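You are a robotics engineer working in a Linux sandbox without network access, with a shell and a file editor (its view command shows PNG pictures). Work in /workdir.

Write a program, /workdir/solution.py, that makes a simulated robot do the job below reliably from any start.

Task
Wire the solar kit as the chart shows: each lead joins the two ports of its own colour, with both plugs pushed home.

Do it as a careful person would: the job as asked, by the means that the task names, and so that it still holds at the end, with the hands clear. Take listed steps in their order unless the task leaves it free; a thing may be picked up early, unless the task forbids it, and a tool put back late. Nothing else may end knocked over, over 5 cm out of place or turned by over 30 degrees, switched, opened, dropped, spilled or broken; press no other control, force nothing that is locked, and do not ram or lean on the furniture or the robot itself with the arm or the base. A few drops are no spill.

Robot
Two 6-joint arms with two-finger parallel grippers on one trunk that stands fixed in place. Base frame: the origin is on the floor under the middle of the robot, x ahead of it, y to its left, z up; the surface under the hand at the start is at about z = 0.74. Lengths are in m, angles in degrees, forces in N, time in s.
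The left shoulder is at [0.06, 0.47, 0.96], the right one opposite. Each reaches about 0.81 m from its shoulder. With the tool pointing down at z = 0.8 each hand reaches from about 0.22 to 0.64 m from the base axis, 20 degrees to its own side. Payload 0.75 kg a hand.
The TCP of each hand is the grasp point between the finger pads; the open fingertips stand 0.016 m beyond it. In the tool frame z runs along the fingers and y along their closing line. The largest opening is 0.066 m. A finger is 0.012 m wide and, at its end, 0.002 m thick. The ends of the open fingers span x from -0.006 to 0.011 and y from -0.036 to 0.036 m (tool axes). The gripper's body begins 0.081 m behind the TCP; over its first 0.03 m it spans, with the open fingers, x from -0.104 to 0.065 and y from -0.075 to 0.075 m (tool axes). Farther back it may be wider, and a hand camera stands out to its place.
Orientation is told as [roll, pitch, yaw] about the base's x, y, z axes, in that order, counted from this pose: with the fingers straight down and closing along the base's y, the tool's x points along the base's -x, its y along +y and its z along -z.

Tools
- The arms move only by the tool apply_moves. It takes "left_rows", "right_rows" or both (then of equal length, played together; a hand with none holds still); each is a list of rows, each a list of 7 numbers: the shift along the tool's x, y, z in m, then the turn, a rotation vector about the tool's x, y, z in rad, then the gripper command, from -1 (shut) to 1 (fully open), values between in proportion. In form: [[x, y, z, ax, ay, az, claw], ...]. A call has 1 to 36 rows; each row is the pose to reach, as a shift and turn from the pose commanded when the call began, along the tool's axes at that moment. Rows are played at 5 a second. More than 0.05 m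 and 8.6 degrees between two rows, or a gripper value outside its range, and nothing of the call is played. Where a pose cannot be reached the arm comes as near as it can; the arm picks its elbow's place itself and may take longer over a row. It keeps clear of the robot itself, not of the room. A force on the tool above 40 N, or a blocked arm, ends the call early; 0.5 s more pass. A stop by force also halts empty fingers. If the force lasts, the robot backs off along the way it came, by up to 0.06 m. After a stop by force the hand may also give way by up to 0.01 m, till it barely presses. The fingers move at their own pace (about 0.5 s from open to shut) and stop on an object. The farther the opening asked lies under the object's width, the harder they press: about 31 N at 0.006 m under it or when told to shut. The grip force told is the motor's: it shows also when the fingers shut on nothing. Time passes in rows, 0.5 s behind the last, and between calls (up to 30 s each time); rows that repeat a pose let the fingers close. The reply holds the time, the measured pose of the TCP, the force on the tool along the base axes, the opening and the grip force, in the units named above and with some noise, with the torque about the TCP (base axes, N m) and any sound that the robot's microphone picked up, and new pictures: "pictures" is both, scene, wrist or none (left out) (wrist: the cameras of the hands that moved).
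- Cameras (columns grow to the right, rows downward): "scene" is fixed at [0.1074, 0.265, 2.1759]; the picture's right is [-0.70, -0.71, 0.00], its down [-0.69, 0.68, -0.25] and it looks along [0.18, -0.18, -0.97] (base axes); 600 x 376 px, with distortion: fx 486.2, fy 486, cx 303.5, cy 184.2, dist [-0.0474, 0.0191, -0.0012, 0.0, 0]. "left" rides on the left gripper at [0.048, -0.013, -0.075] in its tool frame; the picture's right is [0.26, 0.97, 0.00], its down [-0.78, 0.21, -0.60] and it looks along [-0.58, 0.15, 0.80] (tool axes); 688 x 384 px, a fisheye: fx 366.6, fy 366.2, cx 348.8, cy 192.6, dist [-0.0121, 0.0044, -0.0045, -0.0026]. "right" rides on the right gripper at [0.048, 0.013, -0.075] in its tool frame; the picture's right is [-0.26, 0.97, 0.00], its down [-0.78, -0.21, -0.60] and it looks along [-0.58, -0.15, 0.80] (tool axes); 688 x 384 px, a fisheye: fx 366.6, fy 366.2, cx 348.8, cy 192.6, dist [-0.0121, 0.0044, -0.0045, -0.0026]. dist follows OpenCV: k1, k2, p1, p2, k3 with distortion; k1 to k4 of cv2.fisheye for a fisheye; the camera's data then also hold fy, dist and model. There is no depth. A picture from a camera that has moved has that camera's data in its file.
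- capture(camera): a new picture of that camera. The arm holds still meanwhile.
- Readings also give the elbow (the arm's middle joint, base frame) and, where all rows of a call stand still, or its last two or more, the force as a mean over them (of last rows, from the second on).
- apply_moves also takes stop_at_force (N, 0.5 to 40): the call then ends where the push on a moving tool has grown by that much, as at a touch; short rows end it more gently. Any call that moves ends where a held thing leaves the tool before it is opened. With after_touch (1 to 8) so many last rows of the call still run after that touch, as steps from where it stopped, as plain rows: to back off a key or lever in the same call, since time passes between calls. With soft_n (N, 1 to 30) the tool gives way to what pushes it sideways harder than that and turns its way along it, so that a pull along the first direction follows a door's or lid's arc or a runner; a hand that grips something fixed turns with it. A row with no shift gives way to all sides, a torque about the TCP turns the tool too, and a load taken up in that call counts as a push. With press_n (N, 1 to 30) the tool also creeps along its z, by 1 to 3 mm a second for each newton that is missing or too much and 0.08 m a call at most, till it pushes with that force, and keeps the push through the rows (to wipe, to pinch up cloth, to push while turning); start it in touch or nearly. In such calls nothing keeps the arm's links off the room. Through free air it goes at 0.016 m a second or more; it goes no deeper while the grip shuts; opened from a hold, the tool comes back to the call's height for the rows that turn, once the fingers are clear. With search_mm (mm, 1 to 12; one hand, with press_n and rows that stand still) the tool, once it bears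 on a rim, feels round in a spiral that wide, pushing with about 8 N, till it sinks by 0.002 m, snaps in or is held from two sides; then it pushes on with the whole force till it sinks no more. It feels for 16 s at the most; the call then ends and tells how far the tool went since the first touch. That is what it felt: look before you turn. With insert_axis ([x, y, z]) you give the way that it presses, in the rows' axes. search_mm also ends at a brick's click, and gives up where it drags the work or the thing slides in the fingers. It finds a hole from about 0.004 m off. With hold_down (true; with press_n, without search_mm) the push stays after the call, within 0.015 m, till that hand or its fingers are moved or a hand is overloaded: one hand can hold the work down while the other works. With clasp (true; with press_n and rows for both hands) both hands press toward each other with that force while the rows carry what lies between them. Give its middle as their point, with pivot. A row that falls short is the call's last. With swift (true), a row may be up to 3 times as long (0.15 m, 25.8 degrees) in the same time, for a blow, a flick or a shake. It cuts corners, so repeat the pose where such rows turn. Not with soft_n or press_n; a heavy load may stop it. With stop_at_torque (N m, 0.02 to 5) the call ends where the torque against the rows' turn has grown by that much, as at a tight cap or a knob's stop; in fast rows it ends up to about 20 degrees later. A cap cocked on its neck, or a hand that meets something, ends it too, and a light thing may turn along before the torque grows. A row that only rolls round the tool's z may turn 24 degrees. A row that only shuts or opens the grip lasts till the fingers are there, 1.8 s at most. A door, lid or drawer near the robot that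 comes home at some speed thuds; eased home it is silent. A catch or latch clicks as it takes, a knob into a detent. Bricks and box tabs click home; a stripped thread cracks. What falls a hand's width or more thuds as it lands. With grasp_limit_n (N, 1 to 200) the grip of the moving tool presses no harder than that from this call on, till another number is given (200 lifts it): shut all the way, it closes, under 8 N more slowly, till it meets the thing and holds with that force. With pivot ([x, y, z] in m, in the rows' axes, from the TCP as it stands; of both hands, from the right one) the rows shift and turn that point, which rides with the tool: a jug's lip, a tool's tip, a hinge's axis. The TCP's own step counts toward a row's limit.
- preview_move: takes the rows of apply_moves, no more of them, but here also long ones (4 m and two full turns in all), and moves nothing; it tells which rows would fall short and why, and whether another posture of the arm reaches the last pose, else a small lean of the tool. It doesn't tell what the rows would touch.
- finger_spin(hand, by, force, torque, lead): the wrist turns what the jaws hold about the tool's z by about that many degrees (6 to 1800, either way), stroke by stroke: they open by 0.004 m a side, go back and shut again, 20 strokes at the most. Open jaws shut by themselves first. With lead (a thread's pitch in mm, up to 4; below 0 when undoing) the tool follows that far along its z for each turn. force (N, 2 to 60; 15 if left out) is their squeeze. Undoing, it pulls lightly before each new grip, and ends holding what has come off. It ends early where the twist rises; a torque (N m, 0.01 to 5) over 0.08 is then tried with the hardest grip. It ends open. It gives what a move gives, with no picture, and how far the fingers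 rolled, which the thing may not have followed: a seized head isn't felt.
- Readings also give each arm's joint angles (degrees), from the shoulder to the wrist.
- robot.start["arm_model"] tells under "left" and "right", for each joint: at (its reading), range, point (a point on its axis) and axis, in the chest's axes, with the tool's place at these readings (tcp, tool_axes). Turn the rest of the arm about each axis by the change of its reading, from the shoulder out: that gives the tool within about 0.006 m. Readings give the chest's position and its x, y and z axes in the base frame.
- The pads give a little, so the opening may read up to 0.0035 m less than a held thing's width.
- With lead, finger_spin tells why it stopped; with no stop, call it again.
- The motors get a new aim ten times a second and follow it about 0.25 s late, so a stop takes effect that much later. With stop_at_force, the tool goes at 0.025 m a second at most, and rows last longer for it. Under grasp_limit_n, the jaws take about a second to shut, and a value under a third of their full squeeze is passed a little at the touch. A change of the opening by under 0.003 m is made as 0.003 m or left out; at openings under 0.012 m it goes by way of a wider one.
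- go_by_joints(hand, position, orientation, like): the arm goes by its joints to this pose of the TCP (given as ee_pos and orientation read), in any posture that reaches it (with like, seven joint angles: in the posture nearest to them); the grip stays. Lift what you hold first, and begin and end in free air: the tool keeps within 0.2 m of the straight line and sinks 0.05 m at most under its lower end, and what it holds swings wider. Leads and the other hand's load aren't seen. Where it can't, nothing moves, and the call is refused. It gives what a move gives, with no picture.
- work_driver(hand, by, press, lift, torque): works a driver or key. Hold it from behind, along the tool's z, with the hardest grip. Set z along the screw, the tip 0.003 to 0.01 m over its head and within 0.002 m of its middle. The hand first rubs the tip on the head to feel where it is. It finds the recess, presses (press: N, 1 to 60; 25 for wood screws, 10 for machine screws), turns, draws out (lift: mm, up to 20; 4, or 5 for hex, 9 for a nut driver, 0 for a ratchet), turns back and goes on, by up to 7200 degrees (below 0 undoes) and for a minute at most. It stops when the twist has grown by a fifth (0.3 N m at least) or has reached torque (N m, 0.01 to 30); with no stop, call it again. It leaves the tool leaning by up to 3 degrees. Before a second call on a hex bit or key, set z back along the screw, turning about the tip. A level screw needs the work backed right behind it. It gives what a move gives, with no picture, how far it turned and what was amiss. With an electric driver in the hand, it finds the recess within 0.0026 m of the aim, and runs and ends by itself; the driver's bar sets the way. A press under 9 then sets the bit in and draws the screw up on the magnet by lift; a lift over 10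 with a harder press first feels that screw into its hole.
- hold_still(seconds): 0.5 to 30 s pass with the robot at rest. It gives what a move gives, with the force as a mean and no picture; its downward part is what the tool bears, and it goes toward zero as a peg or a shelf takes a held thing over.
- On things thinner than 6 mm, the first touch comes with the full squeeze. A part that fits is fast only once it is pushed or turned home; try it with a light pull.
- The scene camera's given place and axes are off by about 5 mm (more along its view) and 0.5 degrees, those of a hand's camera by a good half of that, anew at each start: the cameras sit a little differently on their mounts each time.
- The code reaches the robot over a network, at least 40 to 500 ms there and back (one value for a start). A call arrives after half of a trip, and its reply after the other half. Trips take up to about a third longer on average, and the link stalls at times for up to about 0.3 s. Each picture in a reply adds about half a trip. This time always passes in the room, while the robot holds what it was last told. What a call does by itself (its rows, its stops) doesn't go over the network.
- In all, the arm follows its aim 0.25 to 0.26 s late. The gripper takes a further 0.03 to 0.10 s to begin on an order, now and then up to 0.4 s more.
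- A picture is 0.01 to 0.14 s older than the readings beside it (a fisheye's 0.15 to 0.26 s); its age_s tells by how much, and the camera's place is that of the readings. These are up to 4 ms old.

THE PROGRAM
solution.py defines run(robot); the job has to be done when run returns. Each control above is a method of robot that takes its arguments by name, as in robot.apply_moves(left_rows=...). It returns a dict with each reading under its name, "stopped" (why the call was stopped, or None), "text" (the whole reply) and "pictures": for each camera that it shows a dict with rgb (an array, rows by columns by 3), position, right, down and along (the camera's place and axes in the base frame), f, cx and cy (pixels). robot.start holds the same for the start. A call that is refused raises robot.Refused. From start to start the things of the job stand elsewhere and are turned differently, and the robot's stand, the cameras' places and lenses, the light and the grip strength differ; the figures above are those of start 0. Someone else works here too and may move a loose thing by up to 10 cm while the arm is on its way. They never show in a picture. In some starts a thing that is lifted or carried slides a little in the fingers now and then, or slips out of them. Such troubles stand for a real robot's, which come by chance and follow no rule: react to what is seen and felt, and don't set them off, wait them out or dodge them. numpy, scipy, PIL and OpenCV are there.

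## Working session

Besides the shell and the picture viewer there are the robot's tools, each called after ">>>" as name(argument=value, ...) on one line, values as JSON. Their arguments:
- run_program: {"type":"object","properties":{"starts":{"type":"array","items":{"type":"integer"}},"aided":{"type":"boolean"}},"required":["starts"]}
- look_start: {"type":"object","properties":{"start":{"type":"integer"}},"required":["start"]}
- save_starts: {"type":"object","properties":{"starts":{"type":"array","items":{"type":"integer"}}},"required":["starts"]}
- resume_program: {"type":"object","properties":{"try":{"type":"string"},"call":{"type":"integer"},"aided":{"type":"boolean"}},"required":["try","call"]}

Start 0 reads:
t: 0.0
left_ee_pos: [0.3116, 0.1672, 1.085]
left_orientation: [0.7, 0.6, -0.2]
left_force: [0.3, -1.2, 0.0]
left_moment: [0.01, 0.05, 0.0]
left_opening: 0.066
left_gripper_force: 0.1
left_joint angles: [50.3, 7.6, 0.0, 75.6, 0.0, 97.6, 50.0]
left_elbow: [0.123, 0.394, 1.2489]
right_ee_pos: [0.3322, -0.117, 0.998]
right_orientation: [-0.7, 0.5, 0.2]
right_force: [0.1, -0.5, 0.9]
right_moment: [-0.03, 0.01, -0.03]
right_opening: 0.066
right_gripper_force: 0.1
right_joint angles: [52.4, 18.2, 0.0, 77.3, 0.0, 85.4, 52.1]
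right_elbow: [0.1518, -0.351, 1.2259]
chest position: [-0.0001, -0.0, 0.96]
chest axes: [[1.0, 0.0, 0.0], [0.0, 1.0, 0.0], [0.0, 0.0, 1.0]]
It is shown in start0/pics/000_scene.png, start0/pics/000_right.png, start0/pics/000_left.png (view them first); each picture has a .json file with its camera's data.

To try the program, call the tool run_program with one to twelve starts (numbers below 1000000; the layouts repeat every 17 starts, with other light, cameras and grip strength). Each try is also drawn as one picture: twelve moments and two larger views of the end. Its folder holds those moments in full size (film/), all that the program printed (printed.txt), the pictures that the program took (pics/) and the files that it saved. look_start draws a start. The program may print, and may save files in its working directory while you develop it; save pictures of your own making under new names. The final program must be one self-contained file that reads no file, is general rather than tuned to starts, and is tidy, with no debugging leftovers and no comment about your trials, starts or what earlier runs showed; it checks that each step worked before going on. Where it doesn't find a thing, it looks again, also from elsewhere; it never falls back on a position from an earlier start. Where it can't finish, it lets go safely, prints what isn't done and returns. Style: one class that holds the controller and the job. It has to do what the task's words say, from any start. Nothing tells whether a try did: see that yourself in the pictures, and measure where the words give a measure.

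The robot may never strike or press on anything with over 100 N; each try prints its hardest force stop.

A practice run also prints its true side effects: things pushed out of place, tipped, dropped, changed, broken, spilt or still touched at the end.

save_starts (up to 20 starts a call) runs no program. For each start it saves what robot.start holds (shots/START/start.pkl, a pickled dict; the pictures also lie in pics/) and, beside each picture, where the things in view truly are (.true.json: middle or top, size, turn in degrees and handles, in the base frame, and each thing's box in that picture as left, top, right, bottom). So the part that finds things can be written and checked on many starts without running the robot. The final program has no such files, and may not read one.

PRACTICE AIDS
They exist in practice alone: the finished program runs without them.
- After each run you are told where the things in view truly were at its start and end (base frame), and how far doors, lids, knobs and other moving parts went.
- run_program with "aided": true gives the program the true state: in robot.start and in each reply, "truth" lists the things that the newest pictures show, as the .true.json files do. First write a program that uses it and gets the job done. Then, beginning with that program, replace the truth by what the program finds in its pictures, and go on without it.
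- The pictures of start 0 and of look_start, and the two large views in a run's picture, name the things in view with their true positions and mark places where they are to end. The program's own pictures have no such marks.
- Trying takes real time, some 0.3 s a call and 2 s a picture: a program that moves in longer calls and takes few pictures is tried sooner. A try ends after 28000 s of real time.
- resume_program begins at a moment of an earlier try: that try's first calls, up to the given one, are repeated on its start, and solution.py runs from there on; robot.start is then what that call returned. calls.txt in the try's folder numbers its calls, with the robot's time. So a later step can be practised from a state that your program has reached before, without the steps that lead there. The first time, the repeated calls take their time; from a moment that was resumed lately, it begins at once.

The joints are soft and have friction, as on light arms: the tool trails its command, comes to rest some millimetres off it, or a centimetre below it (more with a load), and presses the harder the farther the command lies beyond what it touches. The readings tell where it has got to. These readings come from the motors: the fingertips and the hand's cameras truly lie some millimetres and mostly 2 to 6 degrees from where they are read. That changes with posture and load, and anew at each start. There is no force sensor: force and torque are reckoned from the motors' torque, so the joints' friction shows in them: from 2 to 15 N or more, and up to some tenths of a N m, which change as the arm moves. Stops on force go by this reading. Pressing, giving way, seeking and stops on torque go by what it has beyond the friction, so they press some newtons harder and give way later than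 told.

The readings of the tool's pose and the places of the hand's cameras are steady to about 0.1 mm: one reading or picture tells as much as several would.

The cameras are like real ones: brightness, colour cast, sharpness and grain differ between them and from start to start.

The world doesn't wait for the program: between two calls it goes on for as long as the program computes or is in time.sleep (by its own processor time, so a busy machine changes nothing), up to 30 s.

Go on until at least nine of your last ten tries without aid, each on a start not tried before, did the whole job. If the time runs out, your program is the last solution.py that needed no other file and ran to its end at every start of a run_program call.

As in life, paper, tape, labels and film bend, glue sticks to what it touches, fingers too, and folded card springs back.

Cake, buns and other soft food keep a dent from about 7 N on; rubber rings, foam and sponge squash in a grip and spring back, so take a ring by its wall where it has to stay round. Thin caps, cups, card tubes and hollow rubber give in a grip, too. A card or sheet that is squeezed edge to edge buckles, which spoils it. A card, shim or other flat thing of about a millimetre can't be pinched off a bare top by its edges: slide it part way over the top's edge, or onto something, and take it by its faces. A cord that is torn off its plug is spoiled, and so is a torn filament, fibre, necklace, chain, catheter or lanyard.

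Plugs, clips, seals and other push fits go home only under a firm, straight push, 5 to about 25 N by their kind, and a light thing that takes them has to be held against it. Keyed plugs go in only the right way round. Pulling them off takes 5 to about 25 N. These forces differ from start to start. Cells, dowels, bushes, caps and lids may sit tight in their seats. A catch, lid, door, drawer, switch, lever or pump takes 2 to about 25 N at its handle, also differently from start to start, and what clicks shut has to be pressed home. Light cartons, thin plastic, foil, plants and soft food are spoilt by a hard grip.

```bash
cd /workdir && ls -laR . | head -50 && cat start0/pics/*.json
```

```text
.:
total 16
drwxr-xr-x  4 agent agent 4096 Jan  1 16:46 .
drwxr-xr-x 22 root  root  4096 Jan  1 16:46 ..
drwxr-xr-x  2 agent agent 4096 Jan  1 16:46 pics
drwxr-xr-x  3 agent agent 4096 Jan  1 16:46 start0

./pics:
total 8
drwxr-xr-x 2 agent agent 4096 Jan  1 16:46 .
drwxr-xr-x 4 agent agent 4096 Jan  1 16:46 ..

./start0:
total 12
drwxr-xr-x 3 agent agent 4096 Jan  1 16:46 .
drwxr-xr-x 4 agent agent 4096 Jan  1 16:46 ..
drwxr-xr-x 2 agent agent 4096 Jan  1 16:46 pics

./start0/pics:
total 1096
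drwxr-xr-x 2 agent agent   4096 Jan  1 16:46 .
drwxr-xr-x 3 agent agent   4096 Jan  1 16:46 ..
-rw-r--r-- 1 agent agent    275 Jan  1  1970 000_left.json
-rw-r--r-- 1 agent agent 375596 Jan  1  1970 000_left.png
-rw-r--r-- 1 agent agent    278 Jan  1  1970 000_right.json
-rw-r--r-- 1 agent agent 349177 Jan  1  1970 000_right.png
-rw-r--r-- 1 agent agent    273 Jan  1  1970 000_scene.json
-rw-r--r-- 1 agent agent 370076 Jan  1  1970 000_scene.png
{"position": [0.2635, 0.153, 1.1597], "right": [-0.2516, 0.9678, 0.0136], "down": [0.7817, 0.1949, 0.5924], "along": [0.5708, 0.1597, -0.8055], "f": 366.6, "cx": 348.8, "cy": 192.6, "fy": 366.2, "dist": [-0.0121, 0.0044, -0.0045, -0.0026], "model": "fisheye", "age_s": 0.214}{"position": [0.2844, -0.1036, 1.0731], "right": [0.2523, 0.9675, -0.0134], "down": [0.7805, -0.1954, 0.5939], "along": [0.572, -0.1602, -0.8044], "f": 366.6, "cx": 348.8, "cy": 192.6, "fy": 366.2, "dist": [-0.0121, 0.0044, -0.0045, -0.0026], "model": "fisheye", "age_s": 0.232}{"position": [0.1074, 0.265, 2.1759], "right": [-0.7009, -0.7133, 0.0], "down": [-0.6898, 0.6778, -0.2547], "along": [0.1817, -0.1785, -0.967], "f": 486.2, "cx": 303.5, "cy": 184.2, "fy": 486.0, "dist": [-0.0474, 0.0191, -0.0012, 0.0, 0], "model": "radial", "age_s": 0.039}
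```

View /workdir/start0/pics/000_scene.png

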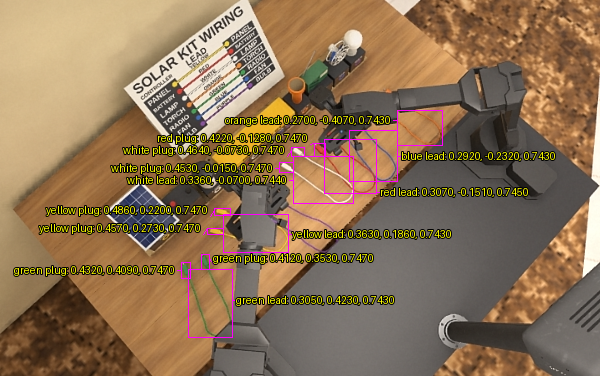

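View /workdir/start0/pics/000_right.png

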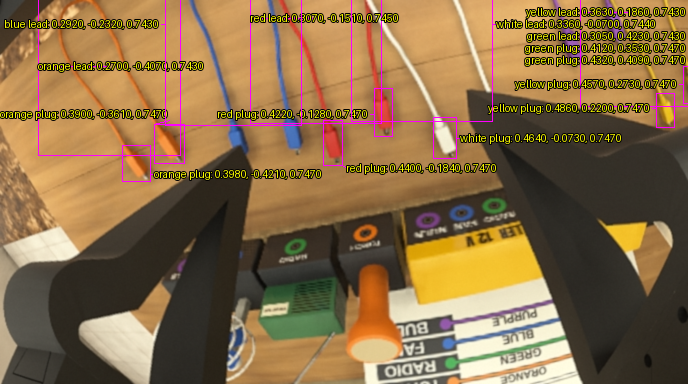

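View /workdir/start0/pics/000_left.png

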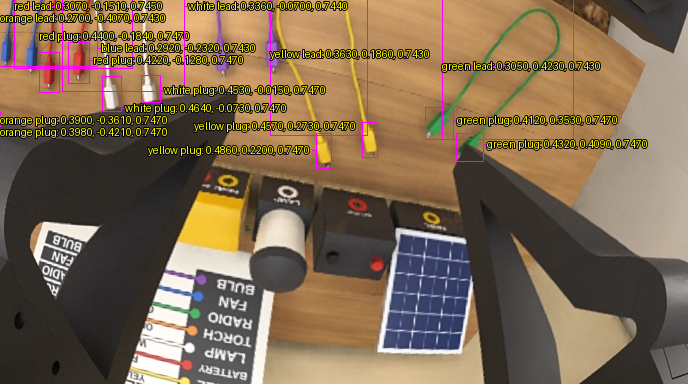

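>>> save_starts(starts=[0,1,2,3,4,5,6,7,8,9,10,11,12,13,14,15,16])

```text
shots/0: start.pkl, pics/000_scene.true.json, pics/000_right.true.json, pics/000_left.true.json
shots/1: start.pkl, pics/000_scene.true.json, pics/000_right.true.json, pics/000_left.true.json
shots/2: start.pkl, pics/000_scene.true.json, pics/000_right.true.json, pics/000_left.true.json
shots/3: start.pkl, pics/000_scene.true.json, pics/000_right.true.json, pics/000_left.true.json
shots/4: start.pkl, pics/000_scene.true.json, pics/000_right.true.json, pics/000_left.true.json
shots/5: start.pkl, pics/000_scene.true.json, pics/000_right.true.json, pics/000_left.true.json
shots/6: start.pkl, pics/000_scene.true.json, pics/000_right.true.json, pics/000_left.true.json
shots/7: start.pkl, pics/000_scene.true.json, pics/000_right.true.json, pics/000_left.true.json
shots/8: start.pkl, pics/000_scene.true.json, pics/000_right.true.json, pics/000_left.true.json
shots/9: start.pkl, pics/000_scene.true.json, pics/000_right.true.json, pics/000_left.true.json
shots/10: start.pkl, pics/000_scene.true.json, pics/000_right.true.json, pics/000_left.true.json
shots/11: start.pkl, pics/000_scene.true.json, pics/000_right.true.json, pics/000_left.true.json
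shots/12: start.pkl, pics/000_scene.true.json, pics/000_right.true.json, pics/000_left.true.json
shots/13: start.pkl, pics/000_scene.true.json, pics/000_right.true.json, pics/000_left.true.json
shots/14: start.pkl, pics/000_scene.true.json, pics/000_right.true.json, pics/000_left.true.json
shots/15: start.pkl, pics/000_scene.true.json, pics/000_right.true.json, pics/000_left.true.json
shots/16: start.pkl, pics/000_scene.true.json, pics/000_right.true.json, pics/000_left.true.json
```

```bash
cd /workdir && ls -R shots | head -30; ls pics | head; nproc; free -g; python3 -c "import cv2, scipy, numpy, sys; print(cv2.__version__, scipy.__version__, numpy.__version__, sys.version)"; pip list 2>/dev/null
```

```text
shots:
0
1
10
11
12
13
14
15
16
2
3
4
5
6
7
8
9

shots/0:
pics
start.pkl

shots/0/pics:
000_left.json
000_left.png
000_left.true.json
000_right.json
000_right.png
000_right.true.json
2
               total        used        free      shared  buff/cache   available
Mem:               3           0           3           0           0           3
Swap:              0           0           0
4.12.0 1.16.1 2.3.5 3.13.15 (main, Aug  5 2026, 12:25:43) [GCC 15.3.0]
```

```bash
cd /workdir && cat shots/0/pics/000_scene.true.json; echo; cat shots/0/pics/000_left.true.json; echo; python3 -c "
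import pickle
s=pickle.load(open('shots/0/start.pkl','rb'))
for k,v in s.items():
    if k=='pictures':
        for c,p in v.items(): print(c,{a:(b.shape if hasattr(b,'shape') else b) for a,b in p.items()})
    else: print(k,':',v)
"
```

```text
{"time_s": 0.0, "things": [{"name": "yellow lead", "centre": [0.363, 0.186, 0.743], "corners": [[0.286, 0.181, 0.742], [0.304, 0.13, 0.742], [0.466, 0.209, 0.747], [0.437, 0.262, 0.747]], "top_z": 0.747, "box": [223, 214, 288, 252]}, {"name": "yellow plug", "centre": [0.457, 0.273, 0.747], "size": [0.014, 0.014, 0.05], "yaw": -61.0, "tilt": 90, "foot_top_z": [0.74, 0.754], "box": [207, 228, 223, 234]}, {"name": "yellow plug", "centre": [0.486, 0.22, 0.747], "size": [0.014, 0.014, 0.05], "yaw": -61.0, "tilt": 90, "foot_top_z": [0.74, 0.754], "box": [214, 208, 230, 215]}, {"name": "red lead", "centre": [0.307, -0.151, 0.745], "corners": [[0.233, -0.123, 0.749], [0.234, -0.177, 0.747], [0.418, -0.182, 0.747], [0.4, -0.126, 0.747]], "top_z": 0.749, "box": [324, 139, 376, 193]}, {"name": "red plug", "centre": [0.422, -0.128, 0.747], "size": [0.014, 0.014, 0.05], "yaw": -94.0, "tilt": 90, "foot_top_z": [0.74, 0.754], "box": [314, 143, 325, 156]}, {"name": "red plug", "centre": [0.44, -0.184, 0.747], "size": [0.014, 0.014, 0.05], "yaw": -94.0, "tilt": 90, "foot_top_z": [0.74, 0.754]}, {"name": "white lead", "centre": [0.336, -0.07, 0.744], "corners": [[0.258, -0.056, 0.742], [0.263, -0.109, 0.743], [0.441, -0.078, 0.747], [0.431, -0.02, 0.747]], "top_z": 0.747, "box": [293, 156, 353, 203]}, {"name": "white plug", "centre": [0.453, -0.015, 0.747], "size": [0.014, 0.014, 0.05], "yaw": -77.0, "tilt": 90, "foot_top_z": [0.74, 0.754], "box": [279, 162, 293, 172]}, {"name": "white plug", "centre": [0.464, -0.073, 0.747], "size": [0.014, 0.014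, 0.05], "yaw": -79.0, "tilt": 90, "foot_top_z": [0.74, 0.754], "box": [291, 147, 304, 156]}, {"name": "orange lead", "centre": [0.27, -0.407, 0.743], "corners": [[0.197, -0.384, 0.742], [0.195, -0.439, 0.742], [0.375, -0.424, 0.747], [0.367, -0.364, 0.747]], "top_z": 0.747, "box": [397, 110, 442, 145]}, {"name": "orange plug", "centre": [0.39, -0.361, 0.747], "size": [0.014, 0.014, 0.05], "yaw": -82.0, "tilt": 90, "foot_top_z": [0.74, 0.754]}, {"name": "orange plug", "centre": [0.398, -0.421, 0.747], "size": [0.014, 0.014, 0.05], "yaw": -82.0, "tilt": 90, "foot_top_z": [0.74, 0.754]}, {"name": "green lead", "centre": [0.305, 0.423, 0.743], "corners": [[0.223, 0.429, 0.742], [0.391, 0.36, 0.747], [0.411, 0.417, 0.747], [0.245, 0.476, 0.742]], "top_z": 0.747, "box": [188, 269, 232, 337]}, {"name": "green plug", "centre": [0.432, 0.409, 0.747], "size": [0.014, 0.014, 0.05], "yaw": -110.0, "tilt": 90, "foot_top_z": [0.74, 0.754], "box": [181, 262, 190, 278]}, {"name": "green plug", "centre": [0.412, 0.353, 0.747], "size": [0.014, 0.014, 0.05], "yaw": -110.0, "tilt": 90, "foot_top_z": [0.74, 0.754], "box": [201, 254, 209, 269]}, {"name": "blue lead", "centre": [0.292, -0.232, 0.743], "corners": [[0.213, -0.248, 0.742], [0.389, -0.276, 0.747], [0.397, -0.216, 0.747], [0.222, -0.192, 0.742]], "top_z": 0.747, "box": [349, 130, 397, 181]}]}
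{"time_s": 0.0, "things": [{"name": "yellow lead", "centre": [0.363, 0.186, 0.743], "corners": [[0.286, 0.181, 0.742], [0.304, 0.13, 0.742], [0.466, 0.209, 0.747], [0.437, 0.262, 0.747]], "top_z": 0.747, "box": [270, -22, 367, 135]}, {"name": "yellow plug", "centre": [0.457, 0.273, 0.747], "size": [0.014, 0.014, 0.05], "yaw": -61.0, "tilt": 90, "foot_top_z": [0.74, 0.754], "box": [362, 122, 377, 157]}, {"name": "yellow plug", "centre": [0.486, 0.22, 0.747], "size": [0.014, 0.014, 0.05], "yaw": -61.0, "tilt": 90, "foot_top_z": [0.74, 0.754], "box": [316, 133, 331, 168]}, {"name": "red lead", "centre": [0.307, -0.151, 0.745], "corners": [[0.233, -0.123, 0.749], [0.234, -0.177, 0.747], [0.418, -0.182, 0.747], [0.4, -0.126, 0.747]], "top_z": 0.749, "box": [14, -110, 132, 68]}, {"name": "red plug", "centre": [0.422, -0.128, 0.747], "size": [0.014, 0.014, 0.05], "yaw": -94.0, "tilt": 90, "foot_top_z": [0.74, 0.754], "box": [68, 42, 89, 83]}, {"name": "red plug", "centre": [0.44, -0.184, 0.747], "size": [0.014, 0.014, 0.05], "yaw": -94.0, "tilt": 90, "foot_top_z": [0.74, 0.754], "box": [39, 52, 59, 92]}, {"name": "white lead", "centre": [0.336, -0.07, 0.744], "corners": [[0.258, -0.056, 0.742], [0.263, -0.109, 0.743], [0.441, -0.078, 0.747], [0.431, -0.02, 0.747]], "top_z": 0.747, "box": [62, -90, 184, 91]}, {"name": "white plug", "centre": [0.453, -0.015, 0.747], "size": [0.014, 0.014, 0.05], "yaw": -77.0, "tilt": 90, "foot_top_z": [0.74, 0.754], "box": [141, 75, 160, 102]}, {"name": "white plug", "centre": [0.464, -0.073, 0.747], "size": [0.014, 0.014, 0.05], "yaw": -79.0, "tilt": 90, "foot_top_z": [0.74, 0.754], "box": [102, 76, 121, 111]}, {"name": "orange lead", "centre": [0.27, -0.407, 0.743], "corners": [[0.197, -0.384, 0.742], [0.195, -0.439, 0.742], [0.375, -0.424, 0.747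], [0.367, -0.364, 0.747]], "top_z": 0.747, "box": [-33, -10, -12, 28]}, {"name": "orange plug", "centre": [0.39, -0.361, 0.747], "size": [0.014, 0.014, 0.05], "yaw": -82.0, "tilt": 90, "foot_top_z": [0.74, 0.754], "box": [-35, 13, -10, 59]}, {"name": "orange plug", "centre": [0.398, -0.421, 0.747], "size": [0.014, 0.014, 0.05], "yaw": -82.0, "tilt": 90, "foot_top_z": [0.74, 0.754], "box": [-40, 40, -34, 57]}, {"name": "green lead", "centre": [0.305, 0.423, 0.743], "corners": [[0.223, 0.429, 0.742], [0.391, 0.36, 0.747], [0.411, 0.417, 0.747], [0.245, 0.476, 0.742]], "top_z": 0.747, "box": [442, -5, 573, 139]}, {"name": "green plug", "centre": [0.432, 0.409, 0.747], "size": [0.014, 0.014, 0.05], "yaw": -110.0, "tilt": 90, "foot_top_z": [0.74, 0.754], "box": [456, 133, 483, 161]}, {"name": "green plug", "centre": [0.412, 0.353, 0.747], "size": [0.014, 0.014, 0.05], "yaw": -110.0, "tilt": 90, "foot_top_z": [0.74, 0.754], "box": [425, 107, 453, 139]}, {"name": "blue lead", "centre": [0.292, -0.232, 0.743], "corners": [[0.213, -0.248, 0.742], [0.389, -0.276, 0.747], [0.397, -0.216, 0.747], [0.222, -0.192, 0.742]], "top_z": 0.747, "box": [-24, -120, 97, 66]}]}
stopped : None
text : t: 0.0
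left_ee_pos: [0.3116, 0.1672, 1.085]
left_orientation: [0.7, 0.6, -0.2]
left_force: [0.3, -1.2, 0.0]
left_moment: [0.01, 0.05, 0.0]
left_opening: 0.066
left_gripper_force: 0.1
left_joint angles: [50.3, 7.6, 0.0, 75.6, 0.0, 97.6, 50.0]
left_elbow: [0.123, 0.394, 1.2489]
right_ee_pos: [0.3322, -0.117, 0.998]
right_orientation: [-0.7, 0.5, 0.2]
right_force: [0.1, -0.5, 0.9]
right_moment: [-0.03, 0.01, -0.03]
right_opening: 0.066
right_gripper_force: 0.1
right_joint angles: [52.4, 18.2, 0.0, 77.3, 0.0, 85.4, 52.1]
right_elbow: [0.1518, -0.351, 1.2259]
chest position: [-0.0001, -0.0, 0.96]
chest axes: [[1.0, 0.0, 0.0], [0.0, 1.0, 0.0], [0.0, 0.0, 1.0]]
t : 0.0
left_ee_pos : [0.3116, 0.1672, 1.085]
left_orientation : [0.7, 0.6, -0.2]
left_force : [0.3, -1.2, 0.0]
left_moment : [0.01, 0.05, 0.0]
left_opening : 0.066
left_gripper_force : 0.1
left_joint angles : [50.3, 7.6, 0.0, 75.6, 0.0, 97.6, 50.0]
left_elbow : [0.123, 0.394, 1.2489]
right_ee_pos : [0.3322, -0.117, 0.998]
right_orientation : [-0.7, 0.5, 0.2]
right_force : [0.1, -0.5, 0.9]
right_moment : [-0.03, 0.01, -0.03]
right_opening : 0.066
right_gripper_force : 0.1
right_joint angles : [52.4, 18.2, 0.0, 77.3, 0.0, 85.4, 52.1]
right_elbow : [0.1518, -0.351, 1.2259]
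chest position : [-0.0001, -0.0, 0.96]
chest axes : [[1.0, 0.0, 0.0], [0.0, 1.0, 0.0], [0.0, 0.0, 1.0]]
scene {'position': (3,), 'right': (3,), 'down': (3,), 'along': (3,), 'f': 486.2, 'cx': 303.5, 'cy': 184.2, 'fy': 486.0, 'dist': (5,), 'model': 'radial', 'age_s': 0.039, 'rgb': (376, 600, 3)}
right {'position': (3,), 'right': (3,), 'down': (3,), 'along': (3,), 'f': 366.6, 'cx': 348.8, 'cy': 192.6, 'fy': 366.2, 'dist': (4,), 'model': 'fisheye', 'age_s': 0.232, 'rgb': (384, 688, 3)}
left {'position': (3,), 'right': (3,), 'down': (3,), 'along': (3,), 'f': 366.6, 'cx': 348.8, 'cy': 192.6, 'fy': 366.2, 'dist': (4,), 'model': 'fisheye', 'age_s': 0.214, 'rgb': (384, 688, 3)}
arm_model : {'left': {'at': [50.3, 7.63, 0.0, 75.64, 0.02, 97.64, 50.01], 'range': [[-175.0, 175.0], [-104.0, 70.0], [0.0, 0.0], [2.0, 178.0], [-175.0, 175.0], [-105.0, 126.0], [-175.0, 175.0]], 'point': [[0.06, 0.47, -0.0481], [0.06, 0.47, 0.0], [0.06, 0.47, 0.0], [0.1232, 0.3939, 0.2894], [0.25, 0.2411, 0.3129], [0.3135, 0.1647, 0.3246], [0.3124, 0.166, 0.2198]], 'axis': [[0.0, 0.0, -1.0], [0.7694, 0.6388, 0.0], [0.0, 0.0, 0.0], [0.7694, 0.6388, 0.0], [-0.6344, 0.7641, -0.1171], [0.7694, 0.6388, -0.0004], [0.0105, -0.0121, 0.9999]], 'slides': [False, False, False, False, False, False, False], 'tcp': [0.3115, 0.1671, 0.1249], 'tool_axes': [[-0.9999, 0.0042, 0.0098], [0.0043, 0.9999, 0.012], [-0.0097, 0.0121, -0.9999]]}, 'right': {'at': [52.36, 18.17, 0.0, 77.31, 0.0, 85.38, 52.08], 'range': [[-175.0, 175.0], [-104.0, 70.0], [0.0, 0.0], [2.0, 178.0], [-175.0, 175.0], [-105.0, 126.0], [-175.0, 175.0]], 'point': [[0.06, -0.47, -0.048], [0.06, -0.47, 0.0], [0.06, -0.47, 0.0], [0.1517, -0.3511, 0.2665], [0.2733, -0.1935, 0.2474], [0.3341, -0.1147, 0.2378], [0.3331, -0.1159, 0.1331]], 'axis': [[0.0, 0.0, 1.0],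 [-0.7918, 0.6107, 0.0], [0.0, 0.0, 0.0], [-0.7918, 0.6107, 0.0], [0.6079, 0.7882, -0.0955], [-0.7918, 0.6107, -0.0001], [-0.0091, -0.0119, -0.9999]], 'slides': [False, False, False, False, False, False, False], 'tcp': [0.3323, -0.117, 0.0381], 'tool_axes': [[-1.0, -0.004, 0.0084], [-0.0041, 0.9999, -0.0119], [-0.0083, -0.0119, -0.9999]]}}
```

```bash
mkdir -p /workdir/dev && cd /workdir && cat > dev/montage.py <<'E'
import pickle, numpy as np, cv2, sys
def load(i): return pickle.load(open(f'/workdir/shots/{i}/start.pkl','rb'))
ims=[load(i)['pictures']['scene']['rgb'] for i in range(17)]
for k,(a,b) in enumerate([(0,6),(6,12),(12,17)]):
    L=ims[a:b]
    while len(L)<6: L.append(np.zeros_like(ims[0]))
    L=[cv2.resize(x,(600,376)) for x in L]
    m=np.vstack([np.hstack(L[0:2]),np.hstack(L[2:4]),np.hstack(L[4:6])])
    cv2.imwrite(f'dev/m{k}.png',m[...,::-1])
for i in range(17):
    s=load(i); p=s['pictures']['scene']
    print(i,p['rgb'].shape,p['position'],p['along'],p['f'],s['left_ee_pos'],s['right_ee_pos'],s['chest position'], s['pictures']['left']['f'], s['pictures']['left']['rgb'].shape)
s=load(0)
for c in ['left','right','scene']:
    cv2.imwrite(f'dev/s0_{c}.png',cv2.resize(s['pictures'][c]['rgb'],None,fx=2,fy=2,interpolation=cv2.INTER_CUBIC)[...,::-1])
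E
python3 dev/montage.py
```

```text
0 (376, 600, 3) [0.1074 0.265  2.1759] [ 0.1817 -0.1785 -0.967 ] 486.2 [0.3116, 0.1672, 1.085] [0.3322, -0.117, 0.998] [-0.0001, -0.0, 0.96] 366.6 (384, 688, 3)
1 (376, 600, 3) [-0.0332  0.1879  2.1557] [ 0.28   -0.1089 -0.9538] 486.2 [0.3061, 0.1769, 1.1207] [0.3413, -0.0883, 0.9978] [-0.0, 0.0001, 0.96] 366.6 (384, 688, 3)
2 (376, 600, 3) [ 0.1947 -0.2025  1.8506] [ 0.1258  0.2333 -0.9642] 388.2 [0.4221, 0.243, 0.9983] [0.334, -0.11, 0.9981] [0.0, -0.0001, 0.9601] 366.6 (384, 688, 3)
3 (376, 600, 3) [0.2019 0.0509 1.868 ] [ 0.1607 -0.0169 -0.9869] 397.7 [0.2622, 0.1221, 1.0893] [0.3386, -0.0958, 0.9974] [0.0, 0.0, 0.9599] 366.6 (384, 688, 3)
4 (376, 600, 3) [0.2522 0.3185 1.8234] [ 0.1702 -0.2418 -0.9553] 374.3 [0.3757, 0.1817, 0.9984] [0.3322, -0.1192, 1.0498] [0.0, -0.0002, 0.96] 366.6 (384, 688, 3)
5 (376, 600, 3) [0.0421 0.1719 2.1696] [ 0.2262 -0.0948 -0.9695] 486.2 [0.3584, 0.2138, 0.9991] [0.2768, -0.081, 1.0805] [0.0, 0.0, 0.96] 366.6 (384, 688, 3)
6 (376, 600, 3) [ 0.2283 -0.0024  1.8558] [ 0.1609  0.0546 -0.9855] 399.8 [0.3509, 0.2265, 1.0714] [0.3366, -0.1031, 1.049] [-0.0001, 0.0, 0.9601] 366.6 (384, 688, 3)
7 (376, 600, 3) [ 0.2256 -0.0308  1.8999] [ 0.1468  0.1098 -0.983 ] 437.6 [0.3184, 0.1537, 1.0469] [0.3276, -0.1305, 1.0545] [0.0, 0.0001, 0.96] 366.6 (384, 688, 3)
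8 (376, 600, 3) [ 0.2644 -0.2675  1.8603] [ 0.043   0.2625 -0.964 ] 295.6 [0.3389, 0.2446, 1.1033] [0.2811, -0.0644, 1.056] [0.0, -0.0001, 0.9599] 366.6 (384, 688, 3)
9 (376, 600, 3) [ 0.2324 -0.3224  1.8012] [ 0.1234  0.2895 -0.9492] 418.0 [0.2953, 0.1958, 1.128] [0.3302, -0.1241, 1.0367] [0.0001, 0.0001, 0.9601] 366.6 (384, 688, 3)
10 (376, 600, 3) [ 0.0371 -0.2277  2.1676] [ 0.2453  0.2085 -0.9468] 486.2 [0.2976, 0.1913, 1.1058] [0.3451, -0.0688, 1.0182] [-0.0, 0.0001, 0.9601] 366.6 (384, 688, 3)
11 (376, 600, 3) [ 0.2988 -0.3877  1.8178] [ 0.0798  0.3022 -0.9499] 390.1 [0.2996, 0.1889, 1.0959] [0.326, -0.1331, 1.0325] [0.0001, -0.0, 0.96] 366.6 (384, 688, 3)
12 (376, 600, 3) [ 0.2353 -0.1072  1.8545] [ 0.088   0.132  -0.9873] 398.5 [0.3505, 0.2271, 1.0347] [0.2808, -0.0672, 1.0756] [-0.0001, 0.0001, 0.9598] 366.6 (384, 688, 3)
13 (376, 600, 3) [ 0.1212 -0.1971  2.183 ] [ 0.1552  0.1495 -0.9765] 486.2 [0.3598, 0.2115, 1.0404] [0.3365, -0.1056, 1.0421] [0.0, 0.0001, 0.96] 366.6 (384, 688, 3)
14 (376, 600, 3) [0.1961 0.7156 1.531 ] [ 0.1918 -0.6627 -0.7239] 385.2 [0.2926, 0.1984, 1.1053] [0.3358, -0.1056, 0.9985] [-0.0, -0.0, 0.96] 366.6 (384, 688, 3)
15 (376, 600, 3) [0.2428 0.1038 1.8941] [ 0.0859 -0.0443 -0.9953] 307.7 [0.3086, 0.1729, 1.0803] [0.3345, -0.1114, 0.9984] [0.0001, -0.0001, 0.9602] 366.6 (384, 688, 3)
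16 (376, 600, 3) [ 0.1105 -0.3862  2.1477] [ 0.1461  0.2635 -0.9535] 486.2 [0.3111, 0.1673, 1.043] [0.2711, -0.0992, 1.0622] [-0.0001, -0.0, 0.9602] 366.6 (384, 688, 3)
```

View /workdir/dev/m0.png

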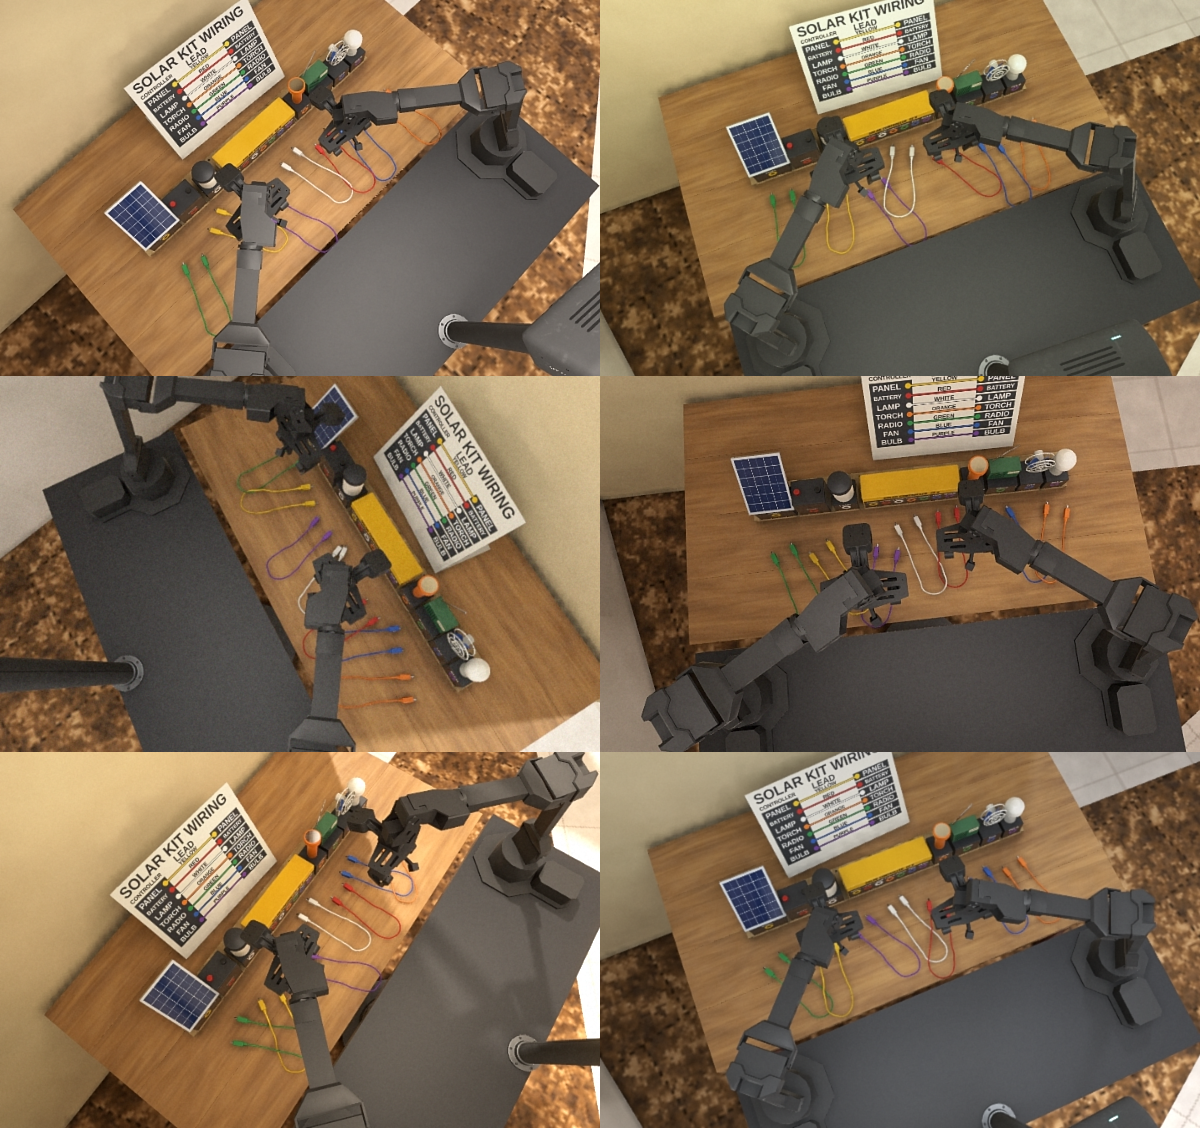

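View /workdir/dev/s0_right.png

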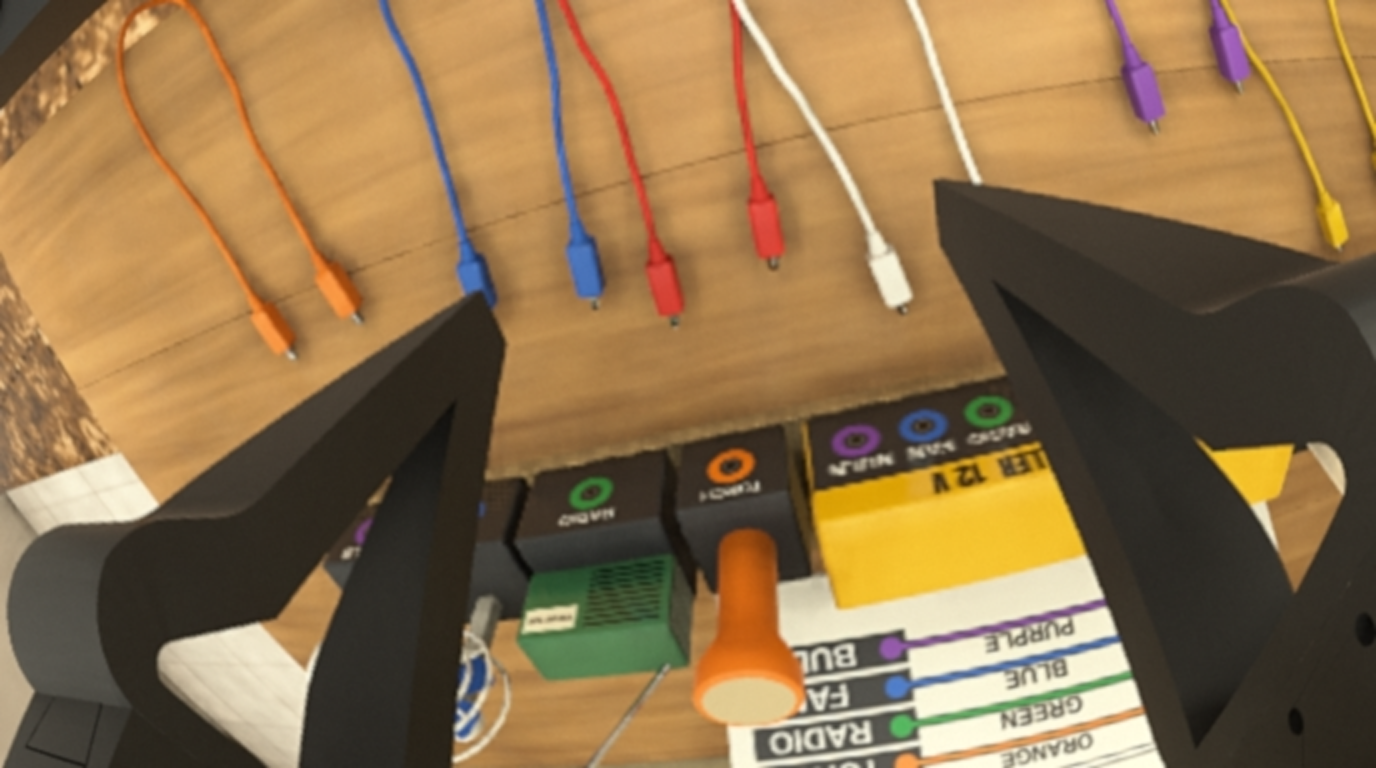

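View /workdir/dev/m1.png

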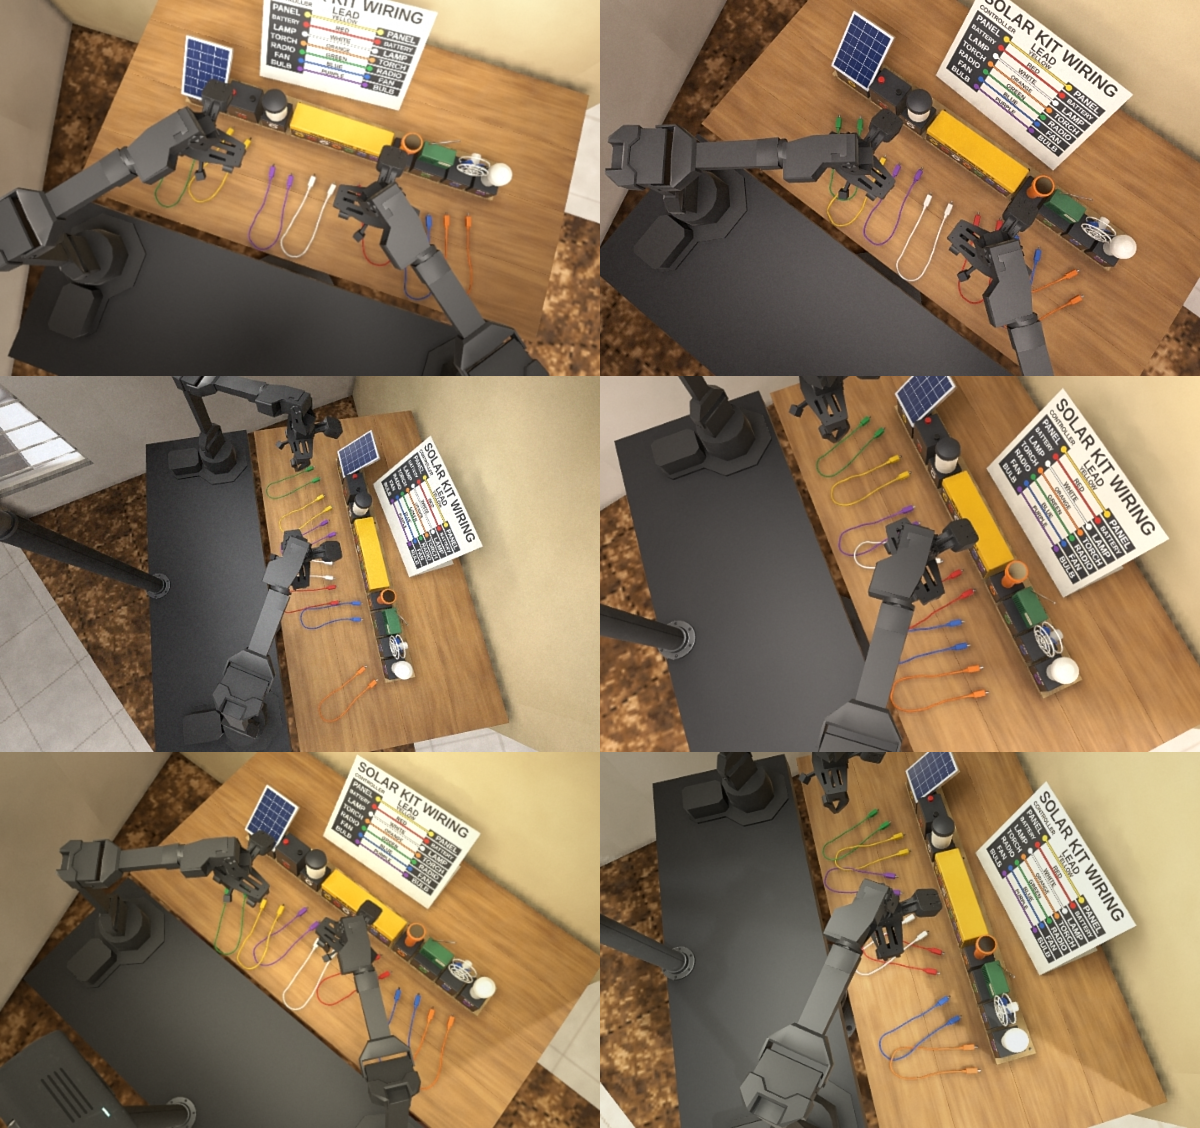

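View /workdir/dev/m2.png

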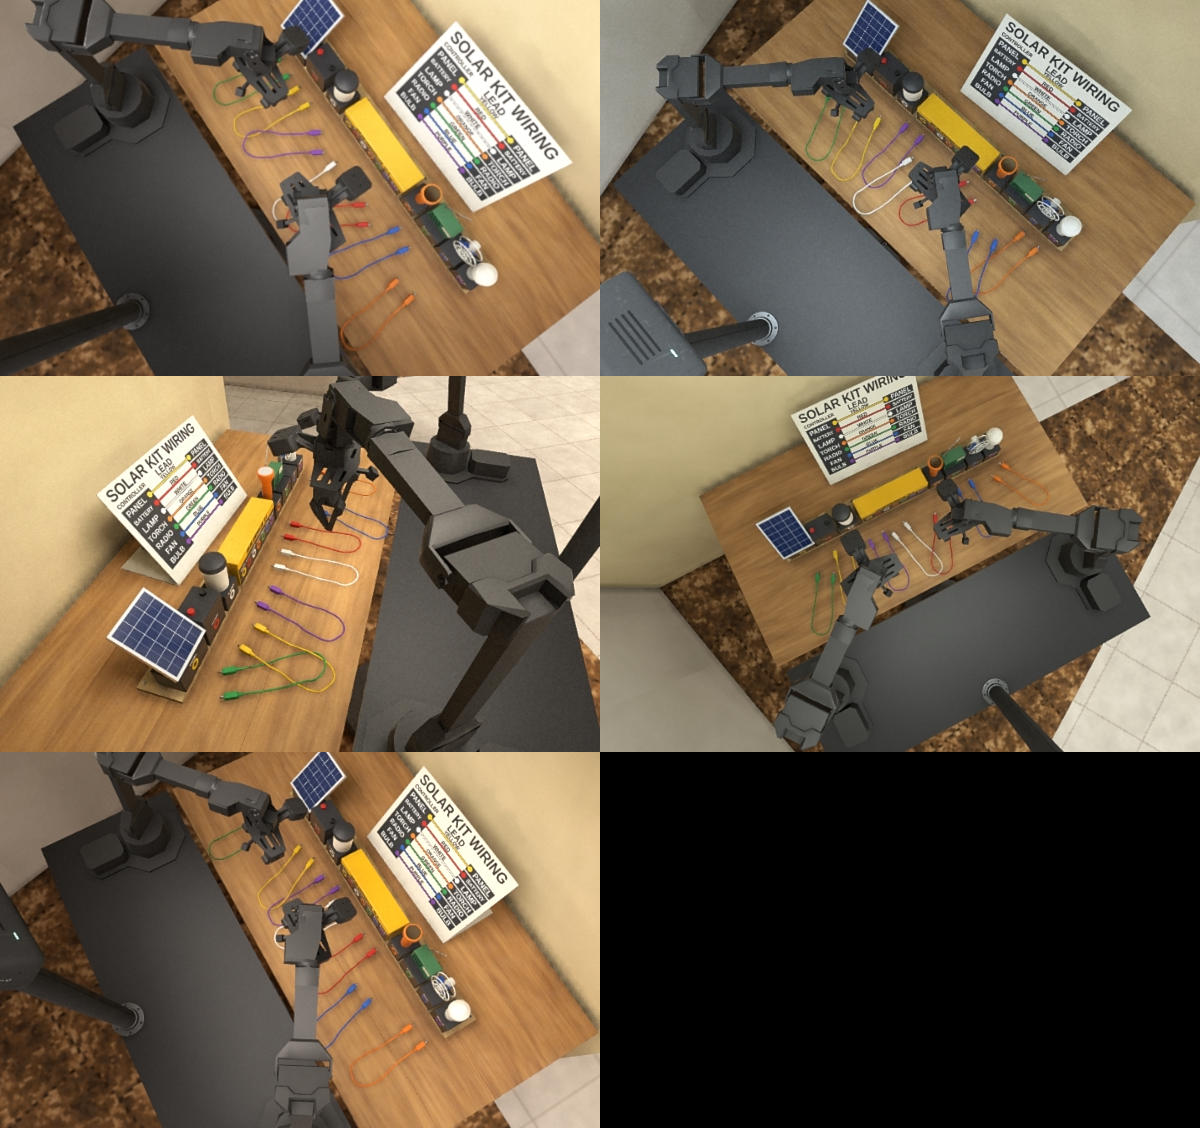

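```bash
cd /workdir && cat > dev/truth.py <<'E'
import json,glob
names=set()
for i in range(17):
    T={}
    for c in ['scene','left','right']:
        for t in json.load(open(f'shots/{i}/pics/000_{c}.true.json'))['things']:
            T[(t['name'],tuple(t['centre']))]=t
            names.add(t['name'])
    print(i, ' | '.join(f"{n[0][:3]} {n[1][0]:.3f},{n[1][1]:.3f},{n[1][2]:.3f} y{t['yaw']+90:.0f}" for n,t in sorted(T.items(), key=lambda x:-x[0][1][1]) if 'plug' in n[0]))
print(names)
E
python3 dev/truth.py
```

```text
0 gre 0.432,0.409,0.747 y-20 | gre 0.412,0.353,0.747 y-20 | yel 0.457,0.273,0.747 y29 | yel 0.486,0.220,0.747 y29 | whi 0.453,-0.015,0.747 y13 | whi 0.464,-0.073,0.747 y11 | red 0.422,-0.128,0.747 y-4 | red 0.440,-0.184,0.747 y-4 | ora 0.390,-0.361,0.747 y8 | ora 0.398,-0.421,0.747 y8
1 gre 0.469,0.414,0.747 y-7 | gre 0.461,0.354,0.747 y-7 | yel 0.455,0.249,0.747 y-14 | yel 0.440,0.190,0.747 y-14 | whi 0.486,0.023,0.747 y-23 | whi 0.463,-0.033,0.747 y-23 | red 0.412,-0.097,0.747 y33 | red 0.444,-0.147,0.747 y33 | ora 0.421,-0.370,0.747 y-8 | ora 0.411,-0.429,0.747 y-12
2 gre 0.492,0.423,0.747 y3 | gre 0.493,0.363,0.747 y1 | yel 0.463,0.278,0.747 y-18 | yel 0.449,0.221,0.747 y-22 | whi 0.447,0.049,0.747 y23 | whi 0.461,0.036,0.747 y36 | red 0.429,-0.122,0.747 y4 | red 0.433,-0.182,0.747 y4 | ora 0.431,-0.355,0.747 y-25 | ora 0.406,-0.410,0.747 y-25
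3 gre 0.417,0.407,0.747 y20 | gre 0.438,0.351,0.747 y20 | yel 0.406,0.295,0.747 y30 | yel 0.437,0.245,0.747 y25 | whi 0.461,0.045,0.747 y19 | whi 0.479,-0.012,0.747 y18 | red 0.485,-0.073,0.747 y-4 | red 0.492,-0.128,0.747 y-1 | ora 0.473,-0.388,0.747 y-17 | ora 0.455,-0.445,0.747 y-17
4 gre 0.422,0.402,0.747 y27 | gre 0.453,0.344,0.747 y22 | yel 0.431,0.279,0.747 y-31 | yel 0.400,0.226,0.747 y-27 | whi 0.487,-0.007,0.747 y4 | whi 0.491,-0.067,0.747 y4 | red 0.433,-0.111,0.747 y-3 | red 0.429,-0.171,0.747 y-3 | ora 0.421,-0.357,0.747 y-38 | ora 0.389,-0.393,0.747 y-39
5 gre 0.414,0.435,0.747 y27 | gre 0.441,0.381,0.747 y27 | yel 0.425,0.283,0.747 y-7 | yel 0.416,0.224,0.747 y-8 | whi 0.452,0.028,0.747 y15 | whi 0.466,-0.016,0.747 y17 | red 0.421,-0.082,0.747 y-16 | red 0.380,-0.124,0.747 y-18 | ora 0.429,-0.347,0.747 y12 | ora 0.442,-0.406,0.747 y12
6 gre 0.443,0.432,0.747 y-1 | gre 0.442,0.372,0.747 y-1 | yel 0.485,0.304,0.747 y-15 | yel 0.470,0.246,0.747 y-15 | whi 0.427,0.036,0.747 y-3 | whi 0.423,-0.024,0.747 y-7 | red 0.444,-0.099,0.747 y25 | red 0.469,-0.153,0.747 y25 | ora 0.441,-0.353,0.747 y15 | ora 0.457,-0.411,0.747 y15
7 gre 0.431,0.355,0.747 y34 | gre 0.464,0.305,0.747 y34 | yel 0.414,0.254,0.747 y19 | yel 0.411,0.190,0.747 y13 | whi 0.403,0.030,0.747 y13 | whi 0.417,-0.029,0.747 y13 | red 0.437,-0.107,0.747 y23 | red 0.460,-0.162,0.747 y23 | ora 0.471,-0.386,0.747 y-28 | ora 0.422,-0.431,0.747 y-27
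8 gre 0.417,0.431,0.747 y16 | gre 0.433,0.373,0.747 y16 | yel 0.436,0.289,0.747 y23 | yel 0.459,0.234,0.747 y23 | whi 0.418,0.008,0.747 y-17 | whi 0.408,-0.051,0.747 y-17 | red 0.412,-0.090,0.747 y-1 | red 0.411,-0.150,0.747 y-1 | ora 0.460,-0.404,0.747 y30 | ora 0.490,-0.456,0.747 y30
9 gre 0.433,0.447,0.747 y24 | gre 0.458,0.393,0.747 y24 | yel 0.462,0.291,0.747 y4 | yel 0.467,0.231,0.747 y4 | whi 0.462,0.018,0.747 y-20 | whi 0.440,-0.038,0.747 y-22 | red 0.477,-0.092,0.747 y5 | red 0.482,-0.152,0.747 y5 | ora 0.411,-0.329,0.747 y-13 | ora 0.398,-0.387,0.747 y-13
10 gre 0.362,0.379,0.747 y33 | gre 0.395,0.329,0.747 y33 | yel 0.397,0.256,0.747 y20 | yel 0.417,0.200,0.747 y16 | whi 0.407,0.043,0.747 y10 | whi 0.417,-0.016,0.747 y10 | red 0.484,-0.122,0.747 y-23 | red 0.460,-0.177,0.747 y-23 | ora 0.453,-0.352,0.747 y19 | ora 0.473,-0.409,0.747 y19
11 gre 0.404,0.374,0.747 y26 | gre 0.430,0.320,0.747 y22 | yel 0.460,0.270,0.747 y6 | yel 0.463,0.210,0.747 y3 | whi 0.422,-0.007,0.747 y18 | whi 0.444,-0.066,0.747 y22 | red 0.470,-0.122,0.747 y-31 | red 0.439,-0.174,0.747 y-27 | ora 0.477,-0.398,0.747 y-11 | ora 0.467,-0.457,0.747 y-13
12 gre 0.478,0.398,0.747 y-9 | gre 0.469,0.339,0.747 y-9 | yel 0.471,0.289,0.747 y-2 | yel 0.469,0.230,0.747 y-7 | whi 0.431,0.041,0.747 y4 | whi 0.431,-0.015,0.747 y0 | red 0.436,-0.096,0.747 y-31 | red 0.411,-0.147,0.747 y-32 | ora 0.389,-0.325,0.747 y9 | ora 0.398,-0.385,0.747 y9
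13 gre 0.401,0.387,0.747 y26 | gre 0.427,0.333,0.747 y26 | yel 0.421,0.268,0.747 y20 | yel 0.441,0.212,0.747 y20 | whi 0.416,0.059,0.747 y-13 | whi 0.409,-0.001,0.747 y-10 | red 0.480,-0.109,0.747 y-26 | red 0.454,-0.163,0.747 y-26 | ora 0.485,-0.341,0.747 y-8 | ora 0.477,-0.400,0.747 y-8
14 gre 0.443,0.416,0.747 y26 | gre 0.470,0.364,0.747 y29 | yel 0.455,0.305,0.747 y-19 | yel 0.443,0.240,0.747 y-15 | whi 0.463,0.038,0.747 y0 | whi 0.463,-0.022,0.747 y0 | red 0.475,-0.086,0.747 y-1 | red 0.474,-0.146,0.747 y-1 | ora 0.476,-0.390,0.747 y-6 | ora 0.470,-0.449,0.747 y-6
15 gre 0.432,0.385,0.747 y-31 | gre 0.401,0.334,0.747 y-31 | yel 0.479,0.286,0.747 y-14 | yel 0.464,0.227,0.747 y-14 | whi 0.435,0.052,0.747 y14 | whi 0.449,-0.006,0.747 y13 | red 0.426,-0.114,0.747 y-28 | red 0.397,-0.165,0.747 y-30 | ora 0.454,-0.400,0.747 y31 | ora 0.485,-0.451,0.747 y31
16 gre 0.416,0.430,0.747 y5 | gre 0.421,0.370,0.747 y5 | yel 0.456,0.263,0.747 y25 | yel 0.468,0.203,0.747 y27 | whi 0.464,-0.010,0.747 y-1 | red 0.474,-0.083,0.747 y9 | red 0.484,-0.142,0.747 y9 | blu 0.377,-0.207,0.747 y15 | ora 0.457,-0.383,0.747 y5 | ora 0.462,-0.443,0.747 y5
{'blue plug', 'yellow plug', 'red plug', 'white plug', 'white lead', 'red lead', 'orange plug', 'green plug', 'blue lead', 'yellow lead', 'orange lead', 'green lead'}
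```

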